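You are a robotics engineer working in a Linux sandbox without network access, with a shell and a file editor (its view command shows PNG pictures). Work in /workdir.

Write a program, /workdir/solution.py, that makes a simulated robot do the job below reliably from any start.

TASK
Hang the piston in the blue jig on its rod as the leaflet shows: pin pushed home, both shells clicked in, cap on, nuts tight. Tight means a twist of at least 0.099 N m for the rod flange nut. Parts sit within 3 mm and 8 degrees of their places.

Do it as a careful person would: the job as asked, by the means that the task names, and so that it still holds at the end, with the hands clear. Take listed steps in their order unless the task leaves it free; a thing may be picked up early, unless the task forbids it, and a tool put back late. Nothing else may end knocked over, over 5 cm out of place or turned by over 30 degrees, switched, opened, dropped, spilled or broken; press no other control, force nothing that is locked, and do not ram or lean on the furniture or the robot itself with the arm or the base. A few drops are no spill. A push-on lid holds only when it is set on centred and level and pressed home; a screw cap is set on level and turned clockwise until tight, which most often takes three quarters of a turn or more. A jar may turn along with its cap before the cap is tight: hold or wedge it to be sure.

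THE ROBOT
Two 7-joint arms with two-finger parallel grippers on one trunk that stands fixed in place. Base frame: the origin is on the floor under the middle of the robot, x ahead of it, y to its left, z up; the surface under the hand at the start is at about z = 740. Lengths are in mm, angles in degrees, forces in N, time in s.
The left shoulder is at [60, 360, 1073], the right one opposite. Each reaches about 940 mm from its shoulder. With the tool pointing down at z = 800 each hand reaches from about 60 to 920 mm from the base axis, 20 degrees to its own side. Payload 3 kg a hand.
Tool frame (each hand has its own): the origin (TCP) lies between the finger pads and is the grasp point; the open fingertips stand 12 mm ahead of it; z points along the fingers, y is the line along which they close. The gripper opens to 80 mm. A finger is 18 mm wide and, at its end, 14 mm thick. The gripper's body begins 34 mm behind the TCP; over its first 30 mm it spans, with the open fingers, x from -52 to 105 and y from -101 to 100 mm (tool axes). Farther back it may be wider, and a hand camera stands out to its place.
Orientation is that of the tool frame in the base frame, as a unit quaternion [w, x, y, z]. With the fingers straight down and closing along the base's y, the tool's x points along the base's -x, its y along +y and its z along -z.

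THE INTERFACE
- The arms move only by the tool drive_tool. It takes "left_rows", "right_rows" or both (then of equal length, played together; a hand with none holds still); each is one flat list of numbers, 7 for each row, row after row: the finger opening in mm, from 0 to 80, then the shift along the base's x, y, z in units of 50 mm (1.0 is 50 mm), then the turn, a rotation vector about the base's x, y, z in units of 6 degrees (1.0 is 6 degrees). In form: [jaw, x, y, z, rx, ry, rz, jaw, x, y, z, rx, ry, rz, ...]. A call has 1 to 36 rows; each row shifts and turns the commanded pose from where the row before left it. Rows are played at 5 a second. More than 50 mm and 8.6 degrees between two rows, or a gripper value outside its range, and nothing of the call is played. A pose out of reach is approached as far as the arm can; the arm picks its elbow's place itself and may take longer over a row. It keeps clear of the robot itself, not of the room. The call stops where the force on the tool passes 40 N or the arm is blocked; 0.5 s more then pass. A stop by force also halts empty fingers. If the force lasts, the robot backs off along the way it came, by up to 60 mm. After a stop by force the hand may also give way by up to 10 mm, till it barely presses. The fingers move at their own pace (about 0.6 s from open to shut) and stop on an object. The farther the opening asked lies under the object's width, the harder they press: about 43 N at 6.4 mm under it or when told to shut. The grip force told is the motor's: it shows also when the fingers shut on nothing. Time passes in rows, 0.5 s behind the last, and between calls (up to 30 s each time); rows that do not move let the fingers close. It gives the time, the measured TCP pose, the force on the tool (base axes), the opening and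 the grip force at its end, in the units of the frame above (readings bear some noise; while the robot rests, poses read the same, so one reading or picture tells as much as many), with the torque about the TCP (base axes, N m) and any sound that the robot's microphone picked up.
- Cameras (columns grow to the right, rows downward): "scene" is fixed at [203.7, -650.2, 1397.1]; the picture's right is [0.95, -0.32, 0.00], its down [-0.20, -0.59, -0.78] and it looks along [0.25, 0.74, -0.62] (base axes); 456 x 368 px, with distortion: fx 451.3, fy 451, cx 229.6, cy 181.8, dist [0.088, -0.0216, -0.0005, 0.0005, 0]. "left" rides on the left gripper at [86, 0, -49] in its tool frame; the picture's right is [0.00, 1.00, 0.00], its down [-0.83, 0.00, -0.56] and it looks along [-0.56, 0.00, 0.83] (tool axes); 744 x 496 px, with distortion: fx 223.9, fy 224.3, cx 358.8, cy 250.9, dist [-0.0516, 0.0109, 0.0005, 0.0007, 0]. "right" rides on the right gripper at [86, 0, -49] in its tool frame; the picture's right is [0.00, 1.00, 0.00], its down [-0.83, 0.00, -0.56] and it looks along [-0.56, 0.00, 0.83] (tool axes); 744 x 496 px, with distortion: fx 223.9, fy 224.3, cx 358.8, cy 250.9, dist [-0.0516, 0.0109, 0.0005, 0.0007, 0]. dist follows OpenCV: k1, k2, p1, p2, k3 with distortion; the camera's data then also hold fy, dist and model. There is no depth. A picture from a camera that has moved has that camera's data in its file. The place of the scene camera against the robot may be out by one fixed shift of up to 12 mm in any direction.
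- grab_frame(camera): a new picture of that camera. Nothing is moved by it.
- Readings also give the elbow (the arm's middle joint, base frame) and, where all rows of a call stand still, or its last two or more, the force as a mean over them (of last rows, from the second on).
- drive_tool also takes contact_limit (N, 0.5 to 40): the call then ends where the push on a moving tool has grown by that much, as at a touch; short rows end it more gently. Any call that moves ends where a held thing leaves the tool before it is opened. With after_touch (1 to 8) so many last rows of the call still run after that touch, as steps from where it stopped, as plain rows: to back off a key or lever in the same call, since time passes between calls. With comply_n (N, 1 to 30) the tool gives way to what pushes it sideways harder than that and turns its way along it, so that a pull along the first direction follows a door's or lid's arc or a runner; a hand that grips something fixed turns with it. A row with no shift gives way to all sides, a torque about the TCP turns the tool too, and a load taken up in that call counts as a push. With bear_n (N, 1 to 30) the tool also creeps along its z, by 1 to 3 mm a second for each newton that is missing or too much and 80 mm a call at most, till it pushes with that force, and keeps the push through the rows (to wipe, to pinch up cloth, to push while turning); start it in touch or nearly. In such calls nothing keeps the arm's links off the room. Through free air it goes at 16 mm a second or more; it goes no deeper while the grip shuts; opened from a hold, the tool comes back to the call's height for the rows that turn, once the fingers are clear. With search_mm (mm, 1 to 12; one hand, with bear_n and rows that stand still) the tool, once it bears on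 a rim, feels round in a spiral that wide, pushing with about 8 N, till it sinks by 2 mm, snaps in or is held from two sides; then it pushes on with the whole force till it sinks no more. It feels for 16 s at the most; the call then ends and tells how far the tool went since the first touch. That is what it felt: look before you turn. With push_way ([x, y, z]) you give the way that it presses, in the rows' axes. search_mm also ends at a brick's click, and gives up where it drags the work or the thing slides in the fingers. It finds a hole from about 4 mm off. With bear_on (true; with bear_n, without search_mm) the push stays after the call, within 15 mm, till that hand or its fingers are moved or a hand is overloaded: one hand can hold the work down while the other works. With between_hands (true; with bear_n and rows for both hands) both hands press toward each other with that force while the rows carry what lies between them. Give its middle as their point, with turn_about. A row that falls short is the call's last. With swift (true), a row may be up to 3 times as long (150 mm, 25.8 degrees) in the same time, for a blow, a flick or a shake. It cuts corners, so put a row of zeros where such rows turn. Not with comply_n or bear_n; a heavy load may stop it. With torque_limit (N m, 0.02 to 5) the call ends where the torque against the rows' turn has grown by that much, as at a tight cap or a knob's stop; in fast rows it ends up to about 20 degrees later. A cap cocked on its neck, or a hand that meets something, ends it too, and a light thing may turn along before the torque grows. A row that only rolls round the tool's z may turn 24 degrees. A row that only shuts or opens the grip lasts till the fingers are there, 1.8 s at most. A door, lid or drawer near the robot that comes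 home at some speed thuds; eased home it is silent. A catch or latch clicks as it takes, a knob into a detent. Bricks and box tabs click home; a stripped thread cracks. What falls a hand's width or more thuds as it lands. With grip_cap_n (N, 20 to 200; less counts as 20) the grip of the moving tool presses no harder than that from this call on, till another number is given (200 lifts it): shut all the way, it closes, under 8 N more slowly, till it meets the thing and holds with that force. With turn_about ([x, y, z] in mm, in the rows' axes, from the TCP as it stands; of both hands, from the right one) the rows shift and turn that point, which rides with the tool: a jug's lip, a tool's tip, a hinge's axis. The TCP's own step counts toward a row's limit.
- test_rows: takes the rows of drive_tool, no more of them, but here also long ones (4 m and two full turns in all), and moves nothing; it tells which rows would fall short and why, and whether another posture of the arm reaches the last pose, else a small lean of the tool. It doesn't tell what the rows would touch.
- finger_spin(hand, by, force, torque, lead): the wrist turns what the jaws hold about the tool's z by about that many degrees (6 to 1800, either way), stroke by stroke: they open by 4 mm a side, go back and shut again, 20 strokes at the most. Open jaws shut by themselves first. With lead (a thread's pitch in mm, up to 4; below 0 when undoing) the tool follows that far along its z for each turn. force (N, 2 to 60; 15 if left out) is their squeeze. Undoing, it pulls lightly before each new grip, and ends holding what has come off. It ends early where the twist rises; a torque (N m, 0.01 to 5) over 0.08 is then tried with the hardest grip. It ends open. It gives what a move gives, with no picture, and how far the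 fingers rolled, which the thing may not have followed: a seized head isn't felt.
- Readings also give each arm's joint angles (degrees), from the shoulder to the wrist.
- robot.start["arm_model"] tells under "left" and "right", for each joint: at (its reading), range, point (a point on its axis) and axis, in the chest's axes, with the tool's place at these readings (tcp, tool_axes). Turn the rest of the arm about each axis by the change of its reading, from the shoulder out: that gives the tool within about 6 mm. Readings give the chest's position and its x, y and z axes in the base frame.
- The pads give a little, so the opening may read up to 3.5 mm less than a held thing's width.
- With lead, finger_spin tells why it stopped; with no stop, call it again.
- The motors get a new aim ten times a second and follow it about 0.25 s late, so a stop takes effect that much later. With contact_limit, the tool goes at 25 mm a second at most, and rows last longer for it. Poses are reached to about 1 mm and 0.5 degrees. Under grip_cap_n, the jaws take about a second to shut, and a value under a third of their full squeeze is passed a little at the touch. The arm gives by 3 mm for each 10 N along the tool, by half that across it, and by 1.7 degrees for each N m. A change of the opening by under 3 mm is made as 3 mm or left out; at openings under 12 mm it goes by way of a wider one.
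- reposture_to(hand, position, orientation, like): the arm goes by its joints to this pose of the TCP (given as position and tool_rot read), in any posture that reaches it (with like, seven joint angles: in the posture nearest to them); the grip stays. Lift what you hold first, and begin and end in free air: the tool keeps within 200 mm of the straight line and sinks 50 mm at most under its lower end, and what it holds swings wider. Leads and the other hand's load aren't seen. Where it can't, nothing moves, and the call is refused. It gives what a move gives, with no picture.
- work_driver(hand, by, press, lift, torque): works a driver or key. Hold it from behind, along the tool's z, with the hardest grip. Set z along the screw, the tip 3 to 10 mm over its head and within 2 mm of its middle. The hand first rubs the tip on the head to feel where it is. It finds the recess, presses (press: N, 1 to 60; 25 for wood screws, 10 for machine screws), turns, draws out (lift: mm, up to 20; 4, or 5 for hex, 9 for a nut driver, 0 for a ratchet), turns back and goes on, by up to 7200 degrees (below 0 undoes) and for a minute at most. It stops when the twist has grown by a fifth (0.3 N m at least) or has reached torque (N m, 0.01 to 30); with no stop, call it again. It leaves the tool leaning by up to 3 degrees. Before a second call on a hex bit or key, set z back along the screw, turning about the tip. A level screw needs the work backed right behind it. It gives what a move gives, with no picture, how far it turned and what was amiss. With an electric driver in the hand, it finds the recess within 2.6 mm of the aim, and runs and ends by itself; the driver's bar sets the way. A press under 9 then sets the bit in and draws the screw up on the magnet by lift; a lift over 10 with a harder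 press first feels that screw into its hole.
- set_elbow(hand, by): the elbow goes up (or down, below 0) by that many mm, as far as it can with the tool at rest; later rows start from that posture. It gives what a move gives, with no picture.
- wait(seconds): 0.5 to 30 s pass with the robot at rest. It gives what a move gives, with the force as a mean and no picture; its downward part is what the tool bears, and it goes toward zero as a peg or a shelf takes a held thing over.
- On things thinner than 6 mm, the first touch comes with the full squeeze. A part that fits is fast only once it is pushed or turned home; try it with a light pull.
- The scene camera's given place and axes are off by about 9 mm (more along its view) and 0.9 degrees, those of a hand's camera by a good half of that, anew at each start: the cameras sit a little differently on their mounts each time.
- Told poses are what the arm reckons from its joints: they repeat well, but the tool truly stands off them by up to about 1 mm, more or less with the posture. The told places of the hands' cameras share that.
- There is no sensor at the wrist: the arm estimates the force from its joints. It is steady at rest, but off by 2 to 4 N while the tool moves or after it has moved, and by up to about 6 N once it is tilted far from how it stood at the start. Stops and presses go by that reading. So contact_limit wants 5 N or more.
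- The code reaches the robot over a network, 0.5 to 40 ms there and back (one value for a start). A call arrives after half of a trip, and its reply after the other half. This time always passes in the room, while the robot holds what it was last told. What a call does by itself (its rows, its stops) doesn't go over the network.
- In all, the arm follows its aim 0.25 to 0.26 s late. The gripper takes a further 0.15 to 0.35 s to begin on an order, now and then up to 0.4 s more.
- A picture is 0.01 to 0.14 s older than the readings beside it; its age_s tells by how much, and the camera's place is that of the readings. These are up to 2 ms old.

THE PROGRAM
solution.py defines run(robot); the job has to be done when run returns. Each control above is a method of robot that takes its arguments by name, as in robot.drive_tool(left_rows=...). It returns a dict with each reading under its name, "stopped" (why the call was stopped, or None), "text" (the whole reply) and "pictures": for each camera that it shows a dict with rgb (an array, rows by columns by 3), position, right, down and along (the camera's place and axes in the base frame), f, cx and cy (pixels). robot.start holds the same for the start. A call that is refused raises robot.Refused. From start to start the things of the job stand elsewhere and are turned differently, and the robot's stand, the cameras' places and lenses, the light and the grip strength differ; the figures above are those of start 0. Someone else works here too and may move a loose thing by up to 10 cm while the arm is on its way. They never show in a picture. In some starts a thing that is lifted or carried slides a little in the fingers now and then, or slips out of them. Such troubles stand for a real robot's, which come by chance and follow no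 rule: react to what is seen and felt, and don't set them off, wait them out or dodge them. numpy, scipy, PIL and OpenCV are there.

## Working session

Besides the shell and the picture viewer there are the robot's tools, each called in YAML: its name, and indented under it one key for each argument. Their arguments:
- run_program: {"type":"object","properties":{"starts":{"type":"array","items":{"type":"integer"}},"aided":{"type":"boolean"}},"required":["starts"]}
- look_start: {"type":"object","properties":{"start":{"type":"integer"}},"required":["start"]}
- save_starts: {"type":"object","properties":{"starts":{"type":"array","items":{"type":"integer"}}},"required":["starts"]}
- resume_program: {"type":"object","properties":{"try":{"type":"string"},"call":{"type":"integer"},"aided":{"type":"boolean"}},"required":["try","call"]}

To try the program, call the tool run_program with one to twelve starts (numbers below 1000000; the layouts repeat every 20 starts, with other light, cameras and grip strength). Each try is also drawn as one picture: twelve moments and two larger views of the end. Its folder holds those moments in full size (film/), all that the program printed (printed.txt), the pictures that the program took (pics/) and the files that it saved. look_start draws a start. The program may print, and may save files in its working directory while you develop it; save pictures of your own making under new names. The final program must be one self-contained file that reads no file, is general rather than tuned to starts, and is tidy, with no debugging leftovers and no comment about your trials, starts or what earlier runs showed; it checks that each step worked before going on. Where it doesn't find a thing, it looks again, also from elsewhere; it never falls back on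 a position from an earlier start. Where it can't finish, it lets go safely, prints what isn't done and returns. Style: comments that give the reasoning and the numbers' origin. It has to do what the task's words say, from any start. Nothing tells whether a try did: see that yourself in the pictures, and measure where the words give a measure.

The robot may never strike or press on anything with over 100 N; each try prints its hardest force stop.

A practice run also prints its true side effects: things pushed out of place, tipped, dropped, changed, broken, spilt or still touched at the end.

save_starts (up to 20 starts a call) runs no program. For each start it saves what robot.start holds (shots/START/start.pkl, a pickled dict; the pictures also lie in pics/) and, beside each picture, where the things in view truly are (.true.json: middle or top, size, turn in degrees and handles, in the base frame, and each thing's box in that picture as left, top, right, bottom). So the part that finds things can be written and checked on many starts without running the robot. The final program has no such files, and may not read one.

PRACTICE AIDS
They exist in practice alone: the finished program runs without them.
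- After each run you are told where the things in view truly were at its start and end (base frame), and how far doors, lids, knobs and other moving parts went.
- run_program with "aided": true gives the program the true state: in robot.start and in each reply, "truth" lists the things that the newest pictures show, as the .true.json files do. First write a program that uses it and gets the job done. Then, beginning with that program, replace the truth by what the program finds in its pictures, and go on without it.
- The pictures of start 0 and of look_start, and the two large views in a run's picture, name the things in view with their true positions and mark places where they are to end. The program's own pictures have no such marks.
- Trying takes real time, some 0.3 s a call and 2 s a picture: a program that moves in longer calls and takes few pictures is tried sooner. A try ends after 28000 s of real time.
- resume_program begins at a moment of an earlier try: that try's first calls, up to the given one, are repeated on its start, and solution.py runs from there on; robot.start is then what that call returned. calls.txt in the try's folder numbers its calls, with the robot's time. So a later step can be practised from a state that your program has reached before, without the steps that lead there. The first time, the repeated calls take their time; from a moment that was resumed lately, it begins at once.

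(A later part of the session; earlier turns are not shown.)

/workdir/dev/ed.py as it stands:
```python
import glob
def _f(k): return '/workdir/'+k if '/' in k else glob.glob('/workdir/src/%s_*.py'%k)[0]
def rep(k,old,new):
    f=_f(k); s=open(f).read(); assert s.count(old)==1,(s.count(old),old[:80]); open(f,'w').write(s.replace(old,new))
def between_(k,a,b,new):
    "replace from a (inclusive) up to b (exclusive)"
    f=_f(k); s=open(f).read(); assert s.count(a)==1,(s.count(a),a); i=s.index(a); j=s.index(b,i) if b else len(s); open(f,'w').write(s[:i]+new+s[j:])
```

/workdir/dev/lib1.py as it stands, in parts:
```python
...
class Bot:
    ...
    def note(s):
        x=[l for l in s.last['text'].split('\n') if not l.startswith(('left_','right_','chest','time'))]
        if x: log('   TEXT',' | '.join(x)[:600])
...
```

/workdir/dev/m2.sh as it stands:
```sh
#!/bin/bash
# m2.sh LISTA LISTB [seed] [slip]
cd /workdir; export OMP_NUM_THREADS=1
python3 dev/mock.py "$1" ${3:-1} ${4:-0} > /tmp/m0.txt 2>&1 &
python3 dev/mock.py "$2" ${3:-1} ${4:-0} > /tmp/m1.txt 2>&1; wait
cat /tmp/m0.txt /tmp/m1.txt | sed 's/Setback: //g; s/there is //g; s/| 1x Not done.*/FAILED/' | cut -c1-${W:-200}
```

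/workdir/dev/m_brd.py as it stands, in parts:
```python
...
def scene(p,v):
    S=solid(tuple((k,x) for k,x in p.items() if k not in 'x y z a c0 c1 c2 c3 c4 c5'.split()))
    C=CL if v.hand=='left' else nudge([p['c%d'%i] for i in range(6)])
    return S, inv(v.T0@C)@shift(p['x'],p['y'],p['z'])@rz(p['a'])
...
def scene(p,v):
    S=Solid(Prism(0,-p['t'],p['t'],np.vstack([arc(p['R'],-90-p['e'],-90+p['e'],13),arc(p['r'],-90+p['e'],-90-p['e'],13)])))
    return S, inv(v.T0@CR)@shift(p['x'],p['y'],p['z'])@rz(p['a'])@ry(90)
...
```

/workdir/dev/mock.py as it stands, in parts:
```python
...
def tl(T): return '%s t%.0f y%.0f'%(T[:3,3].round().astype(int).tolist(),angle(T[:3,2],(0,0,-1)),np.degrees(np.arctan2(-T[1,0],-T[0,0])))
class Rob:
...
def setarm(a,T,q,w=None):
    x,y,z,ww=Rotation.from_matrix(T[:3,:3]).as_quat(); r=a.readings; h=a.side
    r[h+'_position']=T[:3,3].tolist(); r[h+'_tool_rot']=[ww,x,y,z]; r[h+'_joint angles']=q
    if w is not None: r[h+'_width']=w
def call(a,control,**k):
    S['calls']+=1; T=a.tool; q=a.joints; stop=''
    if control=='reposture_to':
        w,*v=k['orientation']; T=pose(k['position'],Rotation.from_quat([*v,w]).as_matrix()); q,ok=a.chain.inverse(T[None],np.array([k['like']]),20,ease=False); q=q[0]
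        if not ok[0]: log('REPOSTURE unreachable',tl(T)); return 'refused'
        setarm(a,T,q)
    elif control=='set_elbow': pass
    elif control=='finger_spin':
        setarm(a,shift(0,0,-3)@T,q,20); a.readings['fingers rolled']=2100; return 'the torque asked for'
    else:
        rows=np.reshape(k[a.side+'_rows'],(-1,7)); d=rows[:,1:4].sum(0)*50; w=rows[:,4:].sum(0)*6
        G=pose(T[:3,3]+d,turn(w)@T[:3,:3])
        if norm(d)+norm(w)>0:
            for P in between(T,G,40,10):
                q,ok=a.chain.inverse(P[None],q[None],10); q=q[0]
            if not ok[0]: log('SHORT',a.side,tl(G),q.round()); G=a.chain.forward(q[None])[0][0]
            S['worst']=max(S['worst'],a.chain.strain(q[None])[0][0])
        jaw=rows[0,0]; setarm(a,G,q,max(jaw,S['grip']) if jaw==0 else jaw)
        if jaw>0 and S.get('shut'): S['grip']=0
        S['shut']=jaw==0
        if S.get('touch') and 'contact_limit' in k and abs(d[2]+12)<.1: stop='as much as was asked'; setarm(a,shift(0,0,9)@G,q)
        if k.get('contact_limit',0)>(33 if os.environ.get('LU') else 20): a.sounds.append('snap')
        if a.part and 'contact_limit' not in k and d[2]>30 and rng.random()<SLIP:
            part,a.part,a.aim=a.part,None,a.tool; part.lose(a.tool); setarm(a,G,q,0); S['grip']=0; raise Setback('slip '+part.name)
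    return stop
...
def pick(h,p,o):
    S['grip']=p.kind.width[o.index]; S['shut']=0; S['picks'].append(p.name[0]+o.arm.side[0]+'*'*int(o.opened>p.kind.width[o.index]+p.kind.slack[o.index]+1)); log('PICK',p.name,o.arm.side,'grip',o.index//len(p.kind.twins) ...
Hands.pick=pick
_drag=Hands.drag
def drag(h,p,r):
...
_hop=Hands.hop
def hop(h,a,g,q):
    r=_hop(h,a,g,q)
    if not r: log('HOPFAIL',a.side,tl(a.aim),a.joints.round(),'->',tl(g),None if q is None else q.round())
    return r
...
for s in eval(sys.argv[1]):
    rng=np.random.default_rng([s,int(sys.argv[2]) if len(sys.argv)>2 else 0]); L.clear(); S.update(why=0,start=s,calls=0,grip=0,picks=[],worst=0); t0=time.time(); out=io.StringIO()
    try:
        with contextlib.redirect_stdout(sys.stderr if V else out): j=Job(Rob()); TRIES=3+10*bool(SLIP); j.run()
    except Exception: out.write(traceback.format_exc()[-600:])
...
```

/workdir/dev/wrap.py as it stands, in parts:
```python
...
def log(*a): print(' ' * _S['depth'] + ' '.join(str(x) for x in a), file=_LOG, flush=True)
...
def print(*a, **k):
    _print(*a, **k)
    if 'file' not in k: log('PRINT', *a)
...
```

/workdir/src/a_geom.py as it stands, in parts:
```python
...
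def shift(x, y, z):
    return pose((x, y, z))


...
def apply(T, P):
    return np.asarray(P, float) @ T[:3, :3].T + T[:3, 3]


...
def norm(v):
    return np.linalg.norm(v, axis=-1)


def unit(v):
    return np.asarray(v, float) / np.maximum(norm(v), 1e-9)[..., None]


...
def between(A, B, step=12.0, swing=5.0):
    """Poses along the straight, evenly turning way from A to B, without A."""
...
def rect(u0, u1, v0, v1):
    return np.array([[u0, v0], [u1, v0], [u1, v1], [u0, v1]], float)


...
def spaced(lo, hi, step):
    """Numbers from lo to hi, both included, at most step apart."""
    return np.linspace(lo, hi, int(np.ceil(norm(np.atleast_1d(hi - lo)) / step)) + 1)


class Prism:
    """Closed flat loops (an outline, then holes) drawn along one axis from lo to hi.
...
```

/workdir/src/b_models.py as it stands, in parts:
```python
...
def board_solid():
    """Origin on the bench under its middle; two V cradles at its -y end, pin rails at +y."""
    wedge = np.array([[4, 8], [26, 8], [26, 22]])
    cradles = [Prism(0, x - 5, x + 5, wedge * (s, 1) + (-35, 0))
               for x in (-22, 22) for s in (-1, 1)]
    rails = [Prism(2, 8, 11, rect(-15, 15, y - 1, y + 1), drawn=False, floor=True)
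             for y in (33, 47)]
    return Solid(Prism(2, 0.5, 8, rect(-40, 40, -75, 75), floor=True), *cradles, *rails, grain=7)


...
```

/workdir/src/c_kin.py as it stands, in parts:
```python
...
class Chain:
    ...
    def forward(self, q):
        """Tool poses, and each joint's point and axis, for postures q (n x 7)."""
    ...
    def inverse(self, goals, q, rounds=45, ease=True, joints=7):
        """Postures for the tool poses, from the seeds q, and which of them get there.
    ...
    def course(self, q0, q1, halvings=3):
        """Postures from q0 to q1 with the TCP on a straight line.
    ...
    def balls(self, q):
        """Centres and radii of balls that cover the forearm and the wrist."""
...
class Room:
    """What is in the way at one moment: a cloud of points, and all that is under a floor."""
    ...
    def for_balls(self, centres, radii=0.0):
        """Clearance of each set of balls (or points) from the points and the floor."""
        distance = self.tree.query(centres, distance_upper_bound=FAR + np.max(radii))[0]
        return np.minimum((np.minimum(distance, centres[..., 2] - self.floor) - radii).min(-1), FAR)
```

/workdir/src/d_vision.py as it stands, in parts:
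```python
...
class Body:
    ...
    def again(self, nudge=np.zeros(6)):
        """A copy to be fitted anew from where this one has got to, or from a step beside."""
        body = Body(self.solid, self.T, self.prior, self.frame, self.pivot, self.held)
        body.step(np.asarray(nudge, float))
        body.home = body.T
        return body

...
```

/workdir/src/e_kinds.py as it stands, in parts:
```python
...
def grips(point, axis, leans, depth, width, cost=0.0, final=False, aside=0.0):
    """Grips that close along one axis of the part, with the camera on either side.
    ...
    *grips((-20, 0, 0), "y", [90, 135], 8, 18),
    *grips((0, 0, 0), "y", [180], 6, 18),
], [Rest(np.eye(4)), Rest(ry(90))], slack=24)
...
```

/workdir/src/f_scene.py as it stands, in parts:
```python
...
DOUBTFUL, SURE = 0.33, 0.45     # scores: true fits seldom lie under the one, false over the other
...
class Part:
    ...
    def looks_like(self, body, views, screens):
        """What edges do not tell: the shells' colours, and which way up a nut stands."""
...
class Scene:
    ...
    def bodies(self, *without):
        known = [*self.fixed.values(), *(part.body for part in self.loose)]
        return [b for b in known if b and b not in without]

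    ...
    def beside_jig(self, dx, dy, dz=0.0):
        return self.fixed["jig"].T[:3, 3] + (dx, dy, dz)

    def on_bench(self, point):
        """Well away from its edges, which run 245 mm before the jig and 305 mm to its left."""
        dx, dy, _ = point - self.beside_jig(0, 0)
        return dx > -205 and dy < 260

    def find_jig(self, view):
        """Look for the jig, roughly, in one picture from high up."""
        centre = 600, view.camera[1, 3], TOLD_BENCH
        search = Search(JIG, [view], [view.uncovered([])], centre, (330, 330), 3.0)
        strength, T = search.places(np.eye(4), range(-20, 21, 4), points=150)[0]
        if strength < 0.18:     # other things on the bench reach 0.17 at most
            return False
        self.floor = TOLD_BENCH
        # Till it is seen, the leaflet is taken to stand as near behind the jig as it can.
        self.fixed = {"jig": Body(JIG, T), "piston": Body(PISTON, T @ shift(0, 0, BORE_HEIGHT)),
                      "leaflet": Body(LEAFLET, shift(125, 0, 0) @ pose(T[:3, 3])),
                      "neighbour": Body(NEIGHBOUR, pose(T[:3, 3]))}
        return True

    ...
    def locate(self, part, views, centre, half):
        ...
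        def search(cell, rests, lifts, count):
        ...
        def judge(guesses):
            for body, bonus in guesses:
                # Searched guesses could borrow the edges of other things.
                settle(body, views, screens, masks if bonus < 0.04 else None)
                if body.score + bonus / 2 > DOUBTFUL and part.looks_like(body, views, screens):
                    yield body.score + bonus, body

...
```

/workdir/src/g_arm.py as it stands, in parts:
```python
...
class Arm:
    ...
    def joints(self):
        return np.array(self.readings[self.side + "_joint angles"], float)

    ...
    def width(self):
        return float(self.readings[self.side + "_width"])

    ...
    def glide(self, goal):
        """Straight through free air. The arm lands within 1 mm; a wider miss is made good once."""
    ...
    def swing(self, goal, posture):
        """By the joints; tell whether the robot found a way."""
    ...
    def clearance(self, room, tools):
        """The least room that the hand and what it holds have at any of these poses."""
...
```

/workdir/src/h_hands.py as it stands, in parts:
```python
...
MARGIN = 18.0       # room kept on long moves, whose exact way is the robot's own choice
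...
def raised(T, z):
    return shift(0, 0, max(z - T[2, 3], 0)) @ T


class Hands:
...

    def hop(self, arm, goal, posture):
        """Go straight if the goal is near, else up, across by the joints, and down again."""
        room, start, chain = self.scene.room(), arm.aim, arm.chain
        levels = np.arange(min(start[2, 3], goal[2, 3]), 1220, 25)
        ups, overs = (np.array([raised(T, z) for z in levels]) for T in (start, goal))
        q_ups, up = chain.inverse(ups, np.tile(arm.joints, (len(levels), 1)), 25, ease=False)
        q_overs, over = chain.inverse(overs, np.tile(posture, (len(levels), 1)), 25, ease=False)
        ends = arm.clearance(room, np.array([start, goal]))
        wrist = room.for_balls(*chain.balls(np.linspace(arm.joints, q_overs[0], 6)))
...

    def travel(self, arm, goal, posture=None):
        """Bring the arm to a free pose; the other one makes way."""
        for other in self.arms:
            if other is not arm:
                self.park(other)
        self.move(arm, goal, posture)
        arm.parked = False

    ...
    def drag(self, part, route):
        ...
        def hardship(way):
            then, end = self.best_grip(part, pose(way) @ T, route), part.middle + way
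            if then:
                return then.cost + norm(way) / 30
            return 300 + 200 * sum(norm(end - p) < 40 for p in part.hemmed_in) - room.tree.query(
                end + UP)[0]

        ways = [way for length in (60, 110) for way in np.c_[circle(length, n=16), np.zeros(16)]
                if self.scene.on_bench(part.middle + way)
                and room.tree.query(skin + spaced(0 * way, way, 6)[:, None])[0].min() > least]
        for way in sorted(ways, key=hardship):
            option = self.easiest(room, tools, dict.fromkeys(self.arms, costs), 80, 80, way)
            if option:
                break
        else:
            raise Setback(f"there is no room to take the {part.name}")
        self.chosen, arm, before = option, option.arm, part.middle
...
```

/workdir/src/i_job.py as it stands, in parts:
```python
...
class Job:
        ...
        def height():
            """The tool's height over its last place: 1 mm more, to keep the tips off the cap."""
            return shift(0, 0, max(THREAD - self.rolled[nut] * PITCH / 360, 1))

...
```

```bash
cd /workdir && python3 - <<'E'
s=open('dev/mock.py').read()
s=s.replace("""        setarm(a,T,q)
    elif control=='set_elbow'""","""        setarm(a,T,q); note(a)
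    elif control=='set_elbow'""")
s=s.replace("""        if jaw>0 and S.get('shut'): S['grip']=0""","""        note(a)
        if jaw>0 and S.get('shut'): S['grip']=0""")
s=s.replace("def call(a,control,**k):","""def note(a):
    if a.part and S['picks']:
        c=S['carry'][-1]; c[1]=max(c[1],apply(a.tool,a.part.middle)[2]-740); c[2]+=1
def call(a,control,**k):""")
s=s.replace("S['grip']=p.kind.width[o.index];","S['carry'].append([p.name[:3],0,0,'F']); S['grip']=p.kind.width[o.index];")
s=s.replace("_drag=Hands.drag","""_pd=Hands.put_down
def pd(h,a): S['carry'][-1][3]='p'; _pd(h,a)
Hands.put_down=pd
_drag=Hands.drag""")
s=s.replace("S.update(why=0,","S.update(carry=[],why=0,")
s+="""    if os.environ.get('H'): print('      carry',' '.join('%s%s%.0f/%d'%(c[0],c[3],c[1],c[2]) for c in S['carry']))
"""
open('dev/mock.py','w').write(s)
E
H=1 W=250 dev/m2.sh "[0,2,4,6,14,18]" "[1,3,5,7,15,16]" 2 | grep -v -e HOPFAIL -e WHY
```

```text
0 calls 359 20s rr pr pr cr* cr cl sl sl cl cl fl sl worst 1.4 | 
      carry rodF269/14 pinp62/5 pinF323/17 copp79/10 copF231/10 capp59/5 silp204/10 silF214/12 capp151/11 capF260/12 firF236/11 secF236/11
2 calls 378 24s rr rr pl cl cl sl sl sl cr* cl fl sl worst 1.7 | 
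      carry rodp131/7 rodF265/13 pinF103/11 copp58/7 copF239/14 silp204/9 silp58/6 silF215/12 capp159/10 capF262/10 firF236/11 secF236/12
4 calls 369 16s rl pr cr cr cr sr sr cr cl fr sl worst 1.0 | 
      carry rodF265/15 pinF228/12 copp129/8 copp58/8 copF235/13 silp58/8 silF160/12 capp134/10 capF257/13 firF236/10 secF236/10
6 calls 349 17s rl* pr cr cr sr sr sl cl cl fl sl worst 1.2 | 
      carry rodF265/15 pinF253/15 copp129/8 copF231/11 silp62/6 silp58/8 silF194/13 capp84/8 capF256/14 firF236/10 secF236/11
14 calls 382 29s (early) (early) DRAG rr pl cr cr cl sl* sl sl cl cl fr sr worst 1.5 | 
      carry rodF265/13 pinF62/7 copp58/7 copF235/13 capp59/5 silp229/8 silp58/8 silF212/12 capp237/11 capF262/10 firF236/10 secF236/10
18 calls 363 20s rr pr cl cr sl* sl sl cl cl fl sl worst 1.3 | 
      carry rodF265/13 pinF228/12 copp154/8 copF235/11 silp179/8 silp79/10 silF61/8 capp84/8 capF262/15 firF236/12 secF236/11
1 calls 330 14s rl pr cl cl sr sr cr cr fr sr worst 1.1 | 
      carry rodF262/13 pinF228/15 copp58/6 copF235/11 silp58/6 silF126/9 capp84/8 capF257/12 firF236/10 secF236/10
3 calls 366 22s rr pl cr cl sl sl sl cl cl fr fr sr* worst 1.2 | 
      carry rodF262/13 pinF128/10 copp58/8 copF235/11 silp154/8 silp79/10 silF212/12 capp84/8 capF262/10 firp51/5 firF236/10 secF236/12
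5 calls 385 20s rr* pr pr cr cr cr sl sl cl cl fr sl sl worst 1.3 | 
      carry rodF265/13 pinp154/8 pinF103/15 copp54/6 copp58/6 copF235/12 silp58/8 silF210/10 capp84/8 capF256/14 firF236/10 secp51/5 secF236/11
7 calls 378 25s rr pr pr cr* cr cr cl* sl sl cl cl fl sl worst 1.5 | 
      carry rodF265/13 pinp62/5 pinF255/14 copp204/8 copp58/8 copF235/13 capp59/5 silp58/7 silF238/12 capp146/11 capF259/13 firF236/11 secF236/11
15 calls 353 16s rl pr pr cr* cr sr sr cr cl fl sr worst 1.1 | 
      carry rodF265/15 pinp154/8 pinF103/12 copp154/8 copF235/12 silp58/8 silF61/8 capp134/10 capF256/13 firF236/11 secF236/12
16 calls 380 20s rr pr cl cl cr* sl sr cr cr fl sl worst 1.9 | 
      carry rodF269/13 pinF278/16 copp58/8 copF231/11 capp59/5 silp58/6 silF61/8 capp84/8 capF262/11 firF236/11 secF236/10
```

```bash
cd /workdir && cat > dev/t_fall.py <<'E'
import glob,re,sys,numpy as np
for f in sorted(glob.glob('runs/%s*/log.txt'%sys.argv[1])):
    L=open(f).read().splitlines()
    for i,l in enumerate(L):
        if 'left the tool' in l and l.strip().startswith('#'):
            m=re.search(r'\[([^]]*)\]',l); p=np.array(eval(m[0]))
            pk=[k for k in range(i) if 'PICK' in L[k]][-1]
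            nxt=next((x for x in L[i+1:] if 'locate' in x and 'NONE' not in x),'')
            m2=re.search(r': (\[[^]]*\]).*?(\[[^]]*\]).*?(\[[^]]*\])',nxt)
            d=None
            if m2: q=np.array(eval(m2[1]))+eval(m2[3]); d=(round(float(np.linalg.norm((q-p)[:2]))),round(q[2]))
            t=lambda x:int(re.search(r' t(\d+) ',x)[1])
            tp=[x for x in L[pk:] if x.strip().startswith('#')][2]
            print(f[5:16],L[pk].split('grip')[0].strip()[5:],'h',round(p[2]-740),'->',d,l.split()[3])
E
python3 dev/t_fall.py "0[23]"
```

```text
020_start0/ pin right h 70 -> (20, 758) drive
023_start1/ rod left h 61 -> (3, 751) drive
023_start1/ rod left h 61 -> None drive
026_start22 rod right h 111 -> (7, 751) drive
026_start22 rod left h 61 -> (9, 751) drive
026_start22 silver shell right h 85 -> (65, 749) repos
026_start22 cap right h 213 -> (36, 754) repos
027_start22 copper shell left h 125 -> (35, 749) drive
028_start26 cap left h 241 -> (42, 754) drive
028_start27 rod right h 60 -> (3, 751) drive
028_start27 rod left h 144 -> (3, 751) drive
028_start27 pin left h 62 -> (32, 749) drive
028_start27 cap right h 98 -> (73, 751) repos
028_start27 cap left h 105 -> (78, 751) repos
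031_start31 silver shell right h 70 -> (7, 751) drive
031_start31 silver shell right h 77 -> (3, 751) drive
031_start31 silver shell right h 158 -> (94, 751) drive
031_start32 rod left h 264 -> (44, 751) repos
031_start32 silver shell right h 77 -> (7, 751) drive
031_start32 cap right h 116 -> (3, 779) drive
032_start34 rod right h 261 -> (10, 751) drive
032_start34 cap left h 242 -> (178, 11) repos
032_start36 copper shell left h 65 -> (77, 751) drive
032_start36 copper shell right h 210 -> (173, 749) drive
032_start36 second nut left h 219 -> (208, 747) repos
032_start38 copper shell left h 164 -> None repos
```

```bash
cd /workdir && python3 - <<'E'
s=open('dev/mock.py').read()
s=s.replace("""def hop(h,a,g,q):
""","""def why_high(h,arm,goal,posture):
    room, start, chain = h.scene.room(), arm.aim, arm.chain
    levels = np.arange(min(start[2, 3], goal[2, 3]), 1100, 25)
    ups, overs = (np.array([raised(T, z) for z in levels]) for T in (start, goal))
    q_ups, up = chain.inverse(ups, np.tile(arm.joints, (len(levels), 1)), 25, ease=False)
    q_overs, over = chain.inverse(overs, np.tile(posture, (len(levels), 1)), 25, ease=False)
    names={id(b):n for n,b in h.scene.fixed.items()}; names.update({id(q.body):q.name for q in h.scene.loose})
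    out=[]
    for k in range(len(levels)):
        if not (up[k] and over[k]): out.append('ik'); continue
        stops = np.array(chain.course(q_ups[k], q_overs[k]))
        q = np.vstack([spaced(a, b, 4) for a, b in zip(stops, stops[1:])]); T=chain.forward(q)[0]
        b=room.for_balls(*chain.balls(q)).min(); c=arm.clearance(room,T)
        if b>10 and c>MARGIN: break
        w=lambda f:min([(f(Room(-1e4,[x])),names[id(x)][:4]) for x in h.scene.bodies() if not x.held]+[(f(Room(740,[])),'flo')])
        out.append(('B%.0f%s'%w(lambda r:r.for_balls(*chain.balls(q)).min()) if b<=10 else '')+('H%.0f%s'%w(lambda r:arm.clearance(r,T)) if c<=MARGIN else ''))
    if len(out)>=3 and levels[len(out)-1]>860: log('WHY',arm.part.name[:3],arm.side[0],tl(shift(*-h.scene.beside_jig(0,0))@start),'->',tl(shift(*-h.scene.beside_jig(0,0))@goal),(posture-arm.joints).round().astype(int).tolist(),' '.join(out))
def hop(h,a,g,q):
    if os.environ.get('HI') and a.part and a.part.name[:3] in os.environ['HI']: why_high(h,a,g,q)
""")
open('dev/mock.py','w').write(s)
E
HI="rod pin cop sil cap" W=330 dev/m2.sh "[0,2,14]" "[7,18,16]" 2 | grep -v -e HOPFAIL | tr -s ' '
```

```text
0 calls 359 22s rr pr pr cr* cr cl sl sl cl cl fl sl worst 1.4 | 
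 WHY rod r [-87, 177, 61] t32 y-154 -> [4, 3, 179] t58 y-140 [9, 16, -14, -62, 83, 92, -95] H0jig H0jig H0jig H0jig H0jig H1jig H1jig H14jig
 WHY pin r [-36, -245, 62] t20 y-120 -> [-92, -23, 60] t36 y50 [130, 5, -99, 2, -17, -40, 258] H-4jig H-4jig H-4jig H-4jig H-4rod ik ik ik ik ik ik ik ik
 WHY cop r [-38, -247, 69] t11 y110 -> [-14, 16, 231] t0 y130 [33, -4, -3, -28, 43, 25, -32] H0rod H0rod H1rod H0rod H5rod H9rod H12rod
 WHY sil l [-152, 52, 67] t48 y52 -> [-168, 41, 72] t26 y100 [-14, 20, 32, -12, -116, 13, -196] B-15rodH-4jig B3rodH-4jig H-4jig H-4rod H-2rod H16rod
 WHY sil l [-187, 47, 77] t11 y-170 -> [71, 194, 78] t0 y10 [30, -19, -50, -18, 39, -13, 126] H-4jig H-4jig H-4jig H-4rod H-0rod H6rod
 WHY cap l [54, 186, 116] t54 y-50 -> [-21, 25, 235] t36 y-50 [18, -43, 1, 54, 92, -98, -58] H0rod H1jig H3jig H3rod H3rod H9rod
2 calls 378 26s rr rr pl cl cl sl sl sl cr* cl fl sl worst 1.7 | 
 WHY rod r [-147, 153, 61] t18 y40 -> [-4, 3, 182] t72 y140 [28, -11, -26, -5, 3, 60, -116] H0jig H0jig H0jig H1jig H1jig H1jig H1jig H3jig
 WHY cop l [-187, 7, 77] t11 y-170 -> [14, -16, 231] t0 y-50 [59, -43, -57, -22, 62, 5, 66] H-4jig H-4jig H-4rod H-4rod H-4rod H-3rod H7rod
 WHY sil l [108, -154, 64] t0 y-6 -> [-165, -21, 64] t0 y150 [-53, -1, 51, 50, -74, -7, -140] B9jigH-4jig H-4jig H-4jig H-4rod H-4rod H8rod
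 WHY sil l [-187, -33, 77] t11 y-170 -> [94, 125, 78] t0 y16 [28, -23, -52, -15, 44, -15, 123] B-32rodH-4jig B-14rodH-4jig B9rodH-4jig H-4rod H-4rod H0rod
 WHY cap r [40, 124, 64] t48 y141 -> [45, 171, 116] t42 y-10 [43, 16, -55, 12, 67, -41, 123] H4jig H7jig H14jig H17jig
 WHY cap l [55, 169, 116] t42 y-10 -> [21, 25, 234] t48 y-130 [3, -20, 1, 15, 45, -10, -142] H1rod H0rod H1rod H1rod H1rod H7rod
14 calls 382 30s (early) (early) DRAG rr pl cr cr cl sl* sl sl cl cl fr sr worst 1.5 | 
 WHY second nut [ 0. -73. 6.] yaw [ -0. -0. -167.] 48
 WHY dragged second nut [ 23. -55. 0.] right [546, -82, 767] t35 y-100 2.0
 WHY rod r [5, 202, 61] t18 y21 -> [-4, 3, 182] t72 y140 [-2, -18, 10, 19, -53, 60, -86] H0jig H0jig H0jig H0jig H0jig H0jig H1jig H2jig
 WHY cop r [-153, -13, 77] t11 y170 -> [14, -16, 231] t0 y130 [31, -22, -38, -22, 69, 10, -25] H-4rod H-4rod H8rod H11rod H16rod H17rod H17rod
 WHY sil l [99, -21, 63] t30 y0 -> [-176, 0, 63] t30 y20 [14, -29, 0, 64, 32, -42, 2] B-26rodH-4jig B-25rodH-4jig B-9rodH-4jig H-4rod H-4rod H0rod H5rod
 WHY sil l [-187, -7, 77] t11 y170 -> [51, 214, 78] t0 y10 [11, -16, -43, -5, 27, -15, 146] H-4jig H-4jig H-4jig H-4rod H-4rod H6rod
 WHY cap l [56, 195, 66] t0 y150 -> [23, 209, 114] t90 y-55 [92, -7, -68, 18, -70, 43, 158] H-4jig H-4jig H-4jig H-4jig H-4jig H-1rod H10rod
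 WHY cap l [35, 211, 116] t42 y10 -> [21, 25, 234] t48 y-130 [12, -13, -1, 6, 35, -9, -148] H1rod H1rod H1rod H1rod H1rod H12rod
7 calls 378 27s rr pr pr cr* cr cr cl* sl sl cl cl fl sl worst 1.5 | 
 WHY rod r [-68, 125, 61] t18 y8 -> [-4, 3, 182] t72 y140 [0, -5, 8, -3, -34, 64, -117] H-4jig H-0jig H0jig H0jig H1jig H0jig H0jig H3jig
 WHY pin r [-25, -241, 62] t20 y-100 -> [-92, -23, 60] t36 y50 [3, -18, 15, 1, -111, -33, -19] H-4jig H-4jig H-4jig H-4jig H-4jig H-4rod H-3rod H16rod
 WHY pin r [-25, -241, 260] t20 y-100 -> [-92, -23, 60] t36 y50 [-17, -27, 51, 4, -103, -63, -13] H-4jig H-4jig H-4rod H-4rod H-4rod H-4rod H2rod H13rod
 WHY cop r [-1, -115, 64] t0 y126 -> [-152, -32, 64] t0 y-130 [-1, 16, 13, 6, -33, 8, -64] H-4jig H-4jig H-4jig H-4rod H-4rod H16rod
 WHY cop r [-1, -115, 214] t0 y126 -> [-152, -32, 64] t0 y-130 [8, 43, 0, 4, -73, -4, -36] H-4jig H-4jig H-4rod H-4rod H2rod
 WHY cop r [-153, -13, 77] t11 y170 -> [14, -16, 231] t0 y130 [31, -22, -38, -22, 69, 10, -25] H-4rod H-4rod H8rod H11rod H16rod H17rod H17rod
 WHY sil l [-56, -193, 77] t11 y-70 -> [44, 226, 78] t0 y-130 [-77, -19, 30, 49, -25, -29, -81] B-36rodH-4jig B-11rodH-4jig H-4rod H-4rod H0rod H0rod H11rod
 WHY cap l [34, 205, 115] t66 y-50 -> [-20, 24, 236] t24 y-50 [15, -49, -3, 58, 40, -96, -10] H-4rod H1rod H3rod H4rod H4rod H5rod
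18 calls 363 22s rr pr cl cr sl* sl sl cl cl fl sl worst 1.3 | 
 WHY rod r [-63, 150, 61] t18 y23 -> [-4, 3, 182] t72 y140 [7, -7, -6, 3, -55, 48, -90] H-4jig H-3jig H0jig H0jig H0jig H1jig H1jig H1jig
 WHY pin r [22, -166, 70] t27 y-2 -> [-93, -24, 60] t39 y54 [61, 10, -44, 7, 6, -8, -19] H-4jig H-4jig H-4jig H-4rod H-4rod H6rod H7rod
 WHY pin r [22, -166, 235] t27 y-2 -> [-93, -24, 60] t39 y54 [60, 30, -46, 0, -22, -21, 8] H1jig H1jig H1jig H0rod H2rod H6rod H8rod
 WHY cop l [-125, -2, 67] t48 y-116 -> [-165, 58, 72] t26 y-120 [-13, -9, -7, 21, 106, -33, -107] H-4rod H3rod H8rod H16rod
 WHY cop r [-155, 41, 77] t11 y150 -> [14, -16, 231] t0 y130 [-4, 0, -7, -28, 29, 22, -17] H-4rod H-2rod H8rod H10rod H14rod H16rod H18rod
 WHY sil l [103, 84, 64] t0 y-15 -> [-39, 161, 64] t0 y-20 [-16, -14, 7, 39, -15, -22, 5] H-4jig H-4jig H-4rod H-4rod H10rod
 WHY cap l [50, 205, 116] t42 y-90 -> [-21, 25, 234] t48 y-50 [-16, -26, 29, 30, 135, -58, -65] H1jig H3jig H5rod H4rod H5rod H15rod
16 calls 380 23s rr pr cl cl cr* sl sr cr cr fl sl worst 1.9 | 
 WHY rod r [-84, 192, 61] t32 y178 -> [4, 3, 179] t58 y-140 [-18, 17, 8, -44, 64, 79, -116] H0jig H0jig H0jig H0jig H1jig H1jig H0jig H15jig
 WHY pin r [54, -134, 70] t27 y167 -> [-90, 27, 61] t27 y-40 [149, 22, -99, 26, 70, -30, 203] B-44rodH-7flo B-47rodH-4jig B-26rodH-4jig B-2rodH-4jig H-4rod H-3rod H2rod H10rod H15rod
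 WHY cop l [-150, -94, 69] t11 y-90 -> [14, -16, 231] t0 y-50 [-11, -16, -6, 0, 16, 3, 13] H-4jig H-4rod H0rod H7rod H10rod H13rod H16rod
 WHY cap r [-6, 208, 116] t42 y150 -> [-21, 25, 234] t48 y130 [17, -38, -11, 36, -76, 4, 77] H1rod H1rod H1rod H1rod H1rod H2rod
```

```bash
cd /workdir && cat dev/crop.py | head -30; A=1 python3 dev/l.py 032_start35 "=== .*pin" "#91"; ls runs/032_start35/pics | tr '\n' ' ' | cut -c1-600; grep -n "view" runs/032_start35/log.txt | sed -n 18,32p | tr '\n' ' '
```

```text
# crop.py RUN name half_mm views...: enlarged crops round a thing's true place (no overlay)
exec(open('/workdir/dev/common.py').read())
r,name,half=sys.argv[1],sys.argv[2],float(sys.argv[3]); ims=[]; S=int(os.environ.get('S',260)); near=eval(os.environ.get('NEAR','None'))
for n in map(int,sys.argv[4:]):
    v=rview(r,n); raw=cv2.imread(f'{rundir(r)}/v{n:03d}.jpg')
    c=[np.array(t['centre']) for t in v.truth if name in t['name']]
    if near is not None: c=[x for x in c if norm(x-near)<70] or [np.array(near,float)]
    if not c: continue
    c=min(c,key=lambda x:norm(x-v.camera[:3,3])); uv=v.project(c[None])[0]; s=S/2/(half*v.focal[0]/norm(c-v.camera[:3,3]))
    M=np.array([[-s,0,S/2+s*uv[0]],[0,-s,S/2+s*uv[1]]]); im=cv2.warpAffine(raw,M,(S,S),flags=cv2.INTER_CUBIC)
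    im=np.clip(im*(200/np.percentile(im,95)),0,255).astype(np.uint8); cv2.putText(im,str(n),(4,14),0,0.5,(0,255,255)); ims.append(im)
cols=min(4,len(ims))
while len(ims)%cols: ims.append(ims[0]*0)
cv2.imwrite('/workdir/dev/v.png',np.vstack([np.hstack(ims[i:i+cols]) for i in range(0,len(ims),cols)]))
=== fit_pin
 APPROACH pin to_go [13.6 11.3]
  #74 r drive [300,-660.3,990.1] w 41.9
  #75 l repos [564,202.8,885.5] w 29.8
  #76 l repos [520.6,279.4,903.1] w 29.8
  #77 l repos [476.2,355.6,920.6] w 29.8
  #78 l repos [432.2,431.4,937.3] w 29.8
  #79 l repos [388.3,507.7,955.2] w 29.8
  #80 l repos [300.9,659.3,989.9] w 29.8
  #81 r repos [417.3,-517.6,947] w 41.9
  #82 r repos [475.8,-446.7,925.4] w 41.9
  #83 r repos [533.9,-374.5,903.7] w 41.9
  #84 r repos [650.8,-233.2,861] w 41.9
  #85 r repos [767.7,-89.9,818.2] w 41.9
  #87 r drive [768,-89.2,808.2] w 41.9
  locate pin half (25,25): [768.6,-89.5,757] up [0,0,1] sc0.56 err [0.4,-0.5,0] tilt 90 yaw -84.0
 PICK pin right grip 8 open 42 cost 26.3 [768.6,-89.5,763] tilt 0 yaw 6
  #89 r drive [768,-89.4,808.3] w 41.9
  #90 r drive<8> [769,-89.2,763.8] w 41.9
  #91 r drive [769,-89.1,763.8] w 22.1
000_left.json 000_left.png 000_right.json 000_right.png 000_scene.json 000_scene.png 002_left.json 002_left.png 004_right.json 004_right.png 013_left.json 013_left.png 015_left.json 015_left.png 017_left.json 017_left.png 020_left.json 020_left.png 022_left.json 022_left.png 024_left.json 024_left.png 036_right.json 036_right.png 038_right.json 038_right.png 040_right.json 040_right.png 043_right.json 043_right.png 045_right.json 045_right.png 059_left.json 059_left.png 061_left.json 061_left.png 074_left.json 074_left.png 080_left.json 080_left.png 088_left.json 088_left.png 104_right.json 10
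93: view 18 109:  view 19 111:  view 20 126:  view 21 130:  view 22 147:  view 23 149:  view 24 164:  view 25 168:  view 26 185:  view 27 187:  view 28 202:  view 29 206:  view 30 223:PRINT calls 169 views 30 time 265 cpu 112 
```

```bash
cd /workdir && S=400 python3 dev/crop.py 032_start35 "wrist pin" 45 19 20 22 24
```

```text
(no output)
```

View /workdir/dev/v.png

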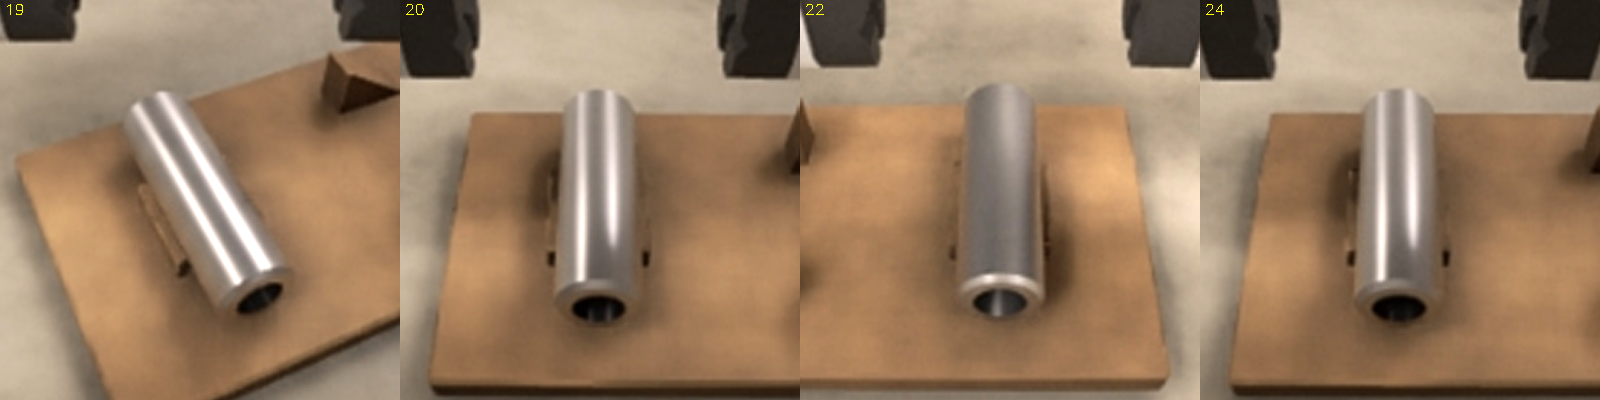

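```bash
cd /workdir && sed -n 130,261p src/a_geom.py
```

```text
class Prism:
    """Closed flat loops (an outline, then holes) drawn along one axis from lo to hi.

    The loops' coordinates are (y, z) along x, (x, z) along y and (x, y) along z. A prism that
    is not drawn has no edges to match; it still hides things and is in the way. A floor is one
    on which parts may lie.
    """

    def __init__(self, axis, lo, hi, *loops, drawn=True, floor=False):
        self.axis, self.lo, self.hi, self.loops = axis, lo, hi, loops
        self.drawn, self.floor = drawn, floor
        self.plane = [i for i in range(3) if i != axis]
        self.a = np.vstack(loops).astype(float)
        self.b = np.vstack([np.roll(loop, -1, 0) for loop in loops]).astype(float)
        self.before = np.vstack([np.roll(loop, 1, 0) for loop in loops]).astype(float)

    def lift(self, flat, level):
        P = np.empty((len(flat), 3))
        P[:, self.plane], P[:, self.axis] = flat, level
        return P

    def moved(self, d):
        return Prism(self.axis, self.lo + d[self.axis], self.hi + d[self.axis],
                     *[loop + d[self.plane] for loop in self.loops], drawn=self.drawn)

    def faces(self):
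        """The corners of the two end faces, and of all the side faces."""
        lo, hi = (self.lift(self.a, level) for level in (self.lo, self.hi))
        sides = np.stack([lo, self.lift(self.b, self.lo), self.lift(self.b, self.hi), hi], 1)
        return np.stack([lo, hi])[:, :len(self.loops[0])], sides

    def edges(self):
        """Ends of all edges, and the normals of the two faces at a smooth one (else zeros)."""
        n1, n2 = (unit(d[:, ::-1] * (1, -1)) for d in (self.a - self.before, self.b - self.a))
        smooth = ((n1 * n2).sum(1) > np.cos(np.radians(24)))[:, None]
        none = np.zeros((2 * len(self.a), 3))
        lo, hi = self.lift(self.a, self.lo), self.lift(self.a, self.hi)
        return (np.vstack([lo, hi, lo]),
                np.vstack([self.lift(self.b, self.lo), self.lift(self.b, self.hi), hi]),
                np.vstack([none, self.lift(n1 * smooth, 0)]),
                np.vstack([none, self.lift(n2 * smooth, 0)]))

    def skin(self, step):
        """Points about step apart all over the prism."""
        rim = np.vstack([spaced(a, b, step)[:-1] for a, b in zip(self.a, self.b)])
        grid = np.meshgrid(*[spaced(u.min(), u.max(), step) for u in self.a.T])
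        grid = np.stack(grid, -1).reshape(-1, 2)
        face = grid[self.contains(grid)]
        return np.vstack([self.lift(rim, level) for level in spaced(self.lo, self.hi, step)]
                         + [self.lift(face, level) for level in (self.lo, self.hi)])

    def contains(self, flat):
        a, b = self.a, self.b
        u, v = flat[:, :1], flat[:, 1:]
        spans = (a[:, 1] > v) != (b[:, 1] > v)
        at = a[:, 0] + (v - a[:, 1]) * (b[:, 0] - a[:, 0]) / (b[:, 1] - a[:, 1] + 1e-12)
        return (spans & (at > u)).sum(1) % 2 == 1

    def blocks(self, P, eye):
        """Which of the straight lines from the points P to the eye pass through the prism."""
        d = eye - P
        d = np.where(np.abs(d) < 1e-9, 1e-9, d)
        box = [self.lift(self.a.min(0)[None], self.lo), self.lift(self.a.max(0)[None], self.hi)]
        ta, tb = (box[0] - P) / d, (box[1] - P) / d
        t0 = np.maximum(np.minimum(ta, tb).max(1) - 1e-6, 0)
        t1 = np.minimum(np.maximum(ta, tb).min(1) + 1e-6, 1)
        out = t0 < t1
        i = np.flatnonzero(out)
        if len(i):
            s = (P[i] + d[i] * t0[i, None])[:, self.plane]
            r = (d[i] * (t1 - t0)[i, None])[:, self.plane]
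            e, w = self.b - self.a, self.a - s[:, None]
            det = r[:, :1] * e[:, 1] - r[:, 1:] * e[:, 0] + 1e-15
            on_ray = (w[..., 0] * e[:, 1] - w[..., 1] * e[:, 0]) / det
            on_edge = (w[..., 0] * r[:, 1:] - w[..., 1] * r[:, :1]) / det
            crosses = (on_ray > 0) & (on_ray < 1) & (on_edge >= 0) & (on_edge <= 1)
            out[i] = crosses.any(1) | self.contains(s)
        return out


class Solid:
    """Prisms, and perhaps bare lines (pairs of ends) that are matched besides their edges."""

    def __init__(self, *prisms, lines=(), grain=5.0):
        self.prisms, self.grain = prisms, grain
        self.lines = np.array(lines, float).reshape(-1, 2, 3)
        a, b = self.lines.transpose(1, 0, 2)
        parts = [p.edges() for p in prisms if p.drawn] + [(a, b, 0 * a, 0 * a)]
        self.a, self.b, self.n1, self.n2 = (np.vstack(x) for x in zip(*parts))

    @cached_property
    def skin(self):
        return np.vstack([p.skin(self.grain) for p in self.prisms])

    @cached_property
    def middle(self):
        return (self.a.min(0) + self.a.max(0)) / 2

    def joined(self, other, d=(0, 0, 0)):
        """This solid with another one, whose origin comes to lie at d."""
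        d = np.array(d, float)
        return Solid(*self.prisms, *[p.moved(d) for p in other.prisms], grain=self.grain,
                     lines=np.vstack([self.lines, other.lines + d]))

    def grounded(self, T):
        """The pose with T's turn in which the solid stands on z = 0, its middle over the origin."""
        x, y, _ = apply(T, self.middle)
        return shift(-x, -y, -apply(T, self.skin)[:, 2].min()) @ T

    def hides(self, P, eye):
        """P and the eye in the solid's own frame; a point on its surface does not hide itself."""
        P = P + 0.5 * unit(eye - P)
        out = np.zeros(len(P), bool)
        for prism in self.prisms:
            i = np.flatnonzero(~out)
            out[i] = prism.blocks(P[i], eye)
        return out

    def outline(self, eye, step, phase=0.5):
        """Points step apart on the edges that are seen from the eye, and the edges' directions."""
        view = eye - self.a
        shown = (self.n1 * view).sum(1) * (self.n2 * view).sum(1) <= 0
        length = norm(self.b - self.a) * shown
        ends = np.cumsum(length)
        s = np.arange(step * phase, ends[-1], step)
        i = np.searchsorted(ends, s)
        along = unit(self.b[i] - self.a[i])
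        P = self.b[i] - along * (ends[i] - s)[:, None]
        # An edge that points at the eye is only a dot in the picture.
        keep = ~self.hides(P, eye) & (np.abs((along * unit(eye - P)).sum(1)) < 0.96)
        return P[keep], along[keep]
```

```bash
cd /workdir && cp -r src dev/src_bak4 && python3 - <<'E'
exec(open('/workdir/dev/ed.py').read())
rep('b',"""    rails = [Prism(2, 8, 11, rect(-15, 15, y - 1, y + 1), drawn=False, floor=True)
             for y in (33, 47)]""","""    rails = [Prism(2, 8, 13, rect(-15, 15, y - 1.5, y + 1.5), drawn=False, floor=True)
             for y in (29, 51)]""")
rep('e',"""*grips((0, 0, 0), "y", [180], 6, 18),""","""*grips((0, 0, 0), "y", [180], 9.7, 18),""")
between_('f',"    def on_bench(self, point):","    def find_jig(",'''    def to_edge(self, points):
        """How far from the bench's edges, which run 245 mm before the jig and 305 to its left."""
        off = points - self.beside_jig(0, 0)
        return np.minimum(245 + off[..., 0], 305 - off[..., 1])

    def risk(self, points):
        """The rough chance of losing a part that falls on this way: it bounces half its height."""
        share = np.maximum(self.to_edge(points), 0) / (points[:, 2] - self.floor)
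        return np.exp(-3 * share ** 2).mean() / 2

''')
rep('f',"""                if body.score + bonus / 2 > DOUBTFUL and part.looks_like(body, views, screens):
""","""                if (body.score + bonus / 2 > DOUBTFUL and self.to_edge(body.T[:3, 3]) > -40
                        and part.looks_like(body, views, screens)):
""")
rep('h',"if self.scene.on_bench(part.middle + way)","if self.scene.to_edge(part.middle + way) > 42")
between_('h',"    def hop(self, arm, goal, posture):","    def travel(",'''    def rings(self, start, end):
        """Ways round the jig between two points, each by three more."""
        centre, line = self.scene.beside_jig(0, 0), np.linspace(start, end, 11)
        out, back = unit((line[[2, 8]] - centre) * (1, 1, 0))
        return [np.c_[(centre + radius * np.array([out, side * unit(out + back), back]))[:, :2],
                      line[::5, 2]] for radius in (120, 160, 200, 240) for side in (1, -1)]

    def hop(self, arm, goal, posture):
        """Go straight if the goal is near, else up, across by the joints, and down again."""
        room, start, chain = self.scene.room(), arm.aim, arm.chain
        levels = np.arange(min(start[2, 3], goal[2, 3]), 1220, 25)
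        ups, overs = (np.array([raised(T, z) for z in levels]) for T in (start, goal))
        q_ups, up = chain.inverse(ups, np.tile(arm.joints, (len(levels), 1)), 25, ease=False)
        q_overs, over = chain.inverse(overs, np.tile(posture, (len(levels), 1)), 25, ease=False)
        ends = arm.clearance(room, np.array([start, goal]))
        wrist = room.for_balls(*chain.balls(np.linspace(arm.joints, q_overs[0], 6)))
        if (np.abs(q_overs[0] - arm.joints).max() < 35 and wrist.min() > min(8, wrist[0] - 1)
                and arm.clearance(room, between(start, goal)) > min(8, ends - 1)):
            arm.glide(goal)
            return True

        def hazard(way):
            k, vias = way
            corners = np.vstack([ups[k, :3, 3], *vias, overs[k, :3, 3]])
            points = np.vstack(np.linspace(corners[:-1], corners[1:], 5))
            return self.scene.risk(points) + (norm(np.diff(corners, axis=0)).sum()
                                              + 50 * k + 50 * len(vias)) / 15000

        ways = [(k, []) for k in np.flatnonzero(up & over)]
        if arm.part:    # is kept low where the bench ends, and rather taken round the jig than over
            ways = sorted(ways + [(k, ring) for k, _ in ways[:8]
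                                  for ring in self.rings(ups[k, :3, 3], overs[k, :3, 3])], key=hazard)
        for k, vias in ways:
            knots = np.linspace(q_ups[k], q_overs[k], len(vias))
            if len(vias):
                tools = chain.forward(knots)[0]
                tools[:, :3, 3] = vias
                if arm.clearance(room, np.array([ups[k], *tools, overs[k]])) < MARGIN:
                    continue
                knots, there = chain.inverse(tools, knots, 25, ease=False)
                if not there.all():
                    continue
            knots = [q_ups[k], *knots, q_overs[k]]
            stops = np.array(knots[:1] + [q for a, b in zip(knots, knots[1:])
                                          for q in chain.course(a, b)[1:]])
            q = np.vstack([spaced(a, b, 4) for a, b in zip(stops, stops[1:])])
            if (room.for_balls(*chain.balls(q)).min() > 10
                    and arm.clearance(room, chain.forward(q)[0]) > MARGIN):
                if ups[k][2, 3] > start[2, 3]:
                    arm.glide(ups[k])
                    if np.abs(arm.joints - q_ups[k]).max() > 15:    # it picked another elbow
                        return self.hop(arm, goal, posture)
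                tools = [*chain.forward(stops)[0][1:-1], overs[k]]
                if not all(arm.swing(tool, q) for tool, q in zip(tools, stops[1:])):
                    # With its elbow swung far out the robot finds few ways by the joints.
                    arm.call("set_elbow", hand=arm.side, by=100)
                    return False
                if overs[k][2, 3] > goal[2, 3]:
                    arm.glide(goal)
                return True
        return False

''')
s=open('dev/mock.py').read()
s=s.replace("c[2]+=1\n","""c[2]+=1
        P=apply(a.tool,a.part.middle); c[4].append(S['job'].scene.risk(P[None]))
""").replace("[p.name[:3],0,0,'F']","[p.name[:3],0,0,'F',[]]").replace("j=Job(Rob());","j=S['job']=Job(Rob());")
s=s.replace("""'%s%s%.0f/%d'%(c[0],c[3],c[1],c[2]) for c in S['carry']))""","""'%s%s%.0f/%d:%.0f'%(c[0],c[3],c[1],c[2],100*np.mean(c[4][:6])) for c in S['carry']),'RISK %.0f'%sum(100*np.mean(c[4][:6]) for c in S['carry'] if c[0]!='rod'))""")
open('dev/mock.py','w').write(s)
E
head -12 dev/common.py; H=1 W=280 dev/m2.sh "[0,2,4,6,14,18]" "[1,3,5,7,15,16]" 2 | grep -v -e HOPFAIL -e WHY
```

```text
import sys,pickle,glob,json,time,os
G={}
def build(*extra):
    fs=sorted(glob.glob('/workdir/src/*.py'))
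    return ''.join(open(f).read() for f in fs)
for f in sorted(glob.glob('/workdir/src/*.py')): exec(compile(open(f).read(),f,'exec'),globals())
np.set_printoptions(suppress=True,precision=2,linewidth=170)
def newmount(): return Body(None,np.eye(4),[6,6,6,.7,.7,.7])
def loadview(d,n,mounts):
    p=pickle.load(open(f'{d}/{n}.pkl','rb')); h=p['hand']; q=p['poses'][h+'_tool_rot']
    v=View(p,pose(p['poses'][h+'_position'],Rotation.from_quat([*q[1:],q[0]]).as_matrix()),p['poses'][h+'_width'],mounts[h]); v.n=n; v.raw=p['rgb']; return v
def truth(s):
0 calls 366 22s rr pr pr cr* cr cl sl sl cl cl fl sl worst 1.4 | 
      carry rodF269/14:9 pinp62/5:0 pinF94/19:0 copp79/10:0 copF231/10:1 capp59/5:0 silp204/12:25 silF62/10:0 capp151/13:2 capF235/14:6 firF236/12:4 secF236/11:2 RISK 40
2 calls 386 23s rr rr pl cl cl sl sl sl cr* cl fl sl worst 1.7 | 
      carry rodp106/10:1 rodF265/13:9 pinF103/11:0 copp58/7:0 copF229/15:9 silp54/9:0 silp58/6:0 silF192/14:8 capp159/10:1 capF230/10:2 firF236/12:2 secF236/13:6 RISK 27
4 calls 381 17s rl pr cr cr cr sr sr cr cl fr sl worst 1.1 | 
      carry rodF265/15:9 pinF93/15:0 copp129/8:0 copp58/8:0 copF235/13:3 silp58/8:0 silF176/17:8 capp84/10:3 capF244/14:8 firF236/13:1 secF236/10:4 RISK 27
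6 calls 362 18s rl* pr cr cr sr sr sl cl cl fl sl worst 1.2 | 
      carry rodF265/15:7 pinF128/17:0 copp58/9:10 copF229/12:7 silp62/6:0 silp58/8:0 silF76/17:6 capp84/10:0 capF244/15:10 firF236/10:2 secF236/13:11 RISK 46
14 calls 389 30s (early) (early) DRAG rr pl cr cr cl sl* sl sl cl cl fr sr worst 1.5 | 
      carry rodF265/13:7 pinF62/7:0 copp58/7:0 copF229/12:7 capp59/5:0 silp204/10:8 silp58/8:0 silF62/11:0 capp162/13:25 capF230/11:2 firF236/12:1 secF236/12:1 RISK 44
18 calls 375 20s rr pr cl cr sl* sl sl cl cl fl sl worst 1.3 | 
      carry rodF265/13:5 pinF178/15:2 copp58/10:5 copF229/13:10 silp79/10:0 silp79/10:0 silF61/8:0 capp84/10:0 capF246/16:4 firF236/12:2 secF236/11:4 RISK 28
1 calls 333 16s rl pr cl cl sr sr cr cr fr sr worst 1.1 | 
      carry rodF262/13:5 pinF128/14:0 copp58/6:0 copF235/11:4 silp58/6:0 silF76/12:0 capp84/8:1 capF244/12:5 firF236/12:9 secF236/10:1 RISK 20
3 calls 382 22s rr pl cr cl sl sl sl cl cl fr fr sr* worst 1.2 | 
      carry rodF262/13:4 pinF128/12:0 copp58/8:0 copF235/14:11 silp54/8:0 silp79/12:2 silF87/13:2 capp84/10:0 capF245/14:3 firp51/5:0 firF236/12:1 secF236/12:1 RISK 20
5 calls 393 22s rr* pr pr cr cr cr sl sl cl cl fr sl sl worst 1.3 | 
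      carry rodF265/13:5 pinp62/8:0 pinF78/14:2 copp54/6:0 copp58/6:0 copF235/12:1 silp58/10:1 silF61/11:9 capp84/10:0 capF256/16:10 firF236/10:1 secp51/5:0 secF236/13:2 RISK 25
7 calls 393 26s rr pr pr cr* cr cr cl* sl sl cl cl fl sl worst 1.5 | 
      carry rodF265/13:4 pinp62/5:0 pinF94/18:0 copp204/13:3 copp58/8:0 copF229/12:7 capp59/5:0 silp58/7:0 silF162/14:0 capp146/13:2 capF244/15:7 firF236/12:6 secF236/11:2 RISK 29
15 calls 363 17s rl pr pr cr* cr sr sr cr cl fl sr worst 1.1 | 
      carry rodF265/15:10 pinp62/8:0 pinF103/12:0 copp154/8:1 copF235/12:3 silp58/8:1 silF61/13:0 capp234/12:12 capF244/15:4 firF236/11:2 secF236/13:2 RISK 24
16 calls 386 23s rr pr cl cl cr* sl sr cr cr fl sl worst 1.9 | 
      carry rodF269/13:10 pinF128/18:0 copp58/8:0 copF231/11:6 capp59/5:0 silp58/6:0 silF61/8:0 capp84/10:0 capF230/10:4 firF236/12:11 secF236/12:3 RISK 24
```

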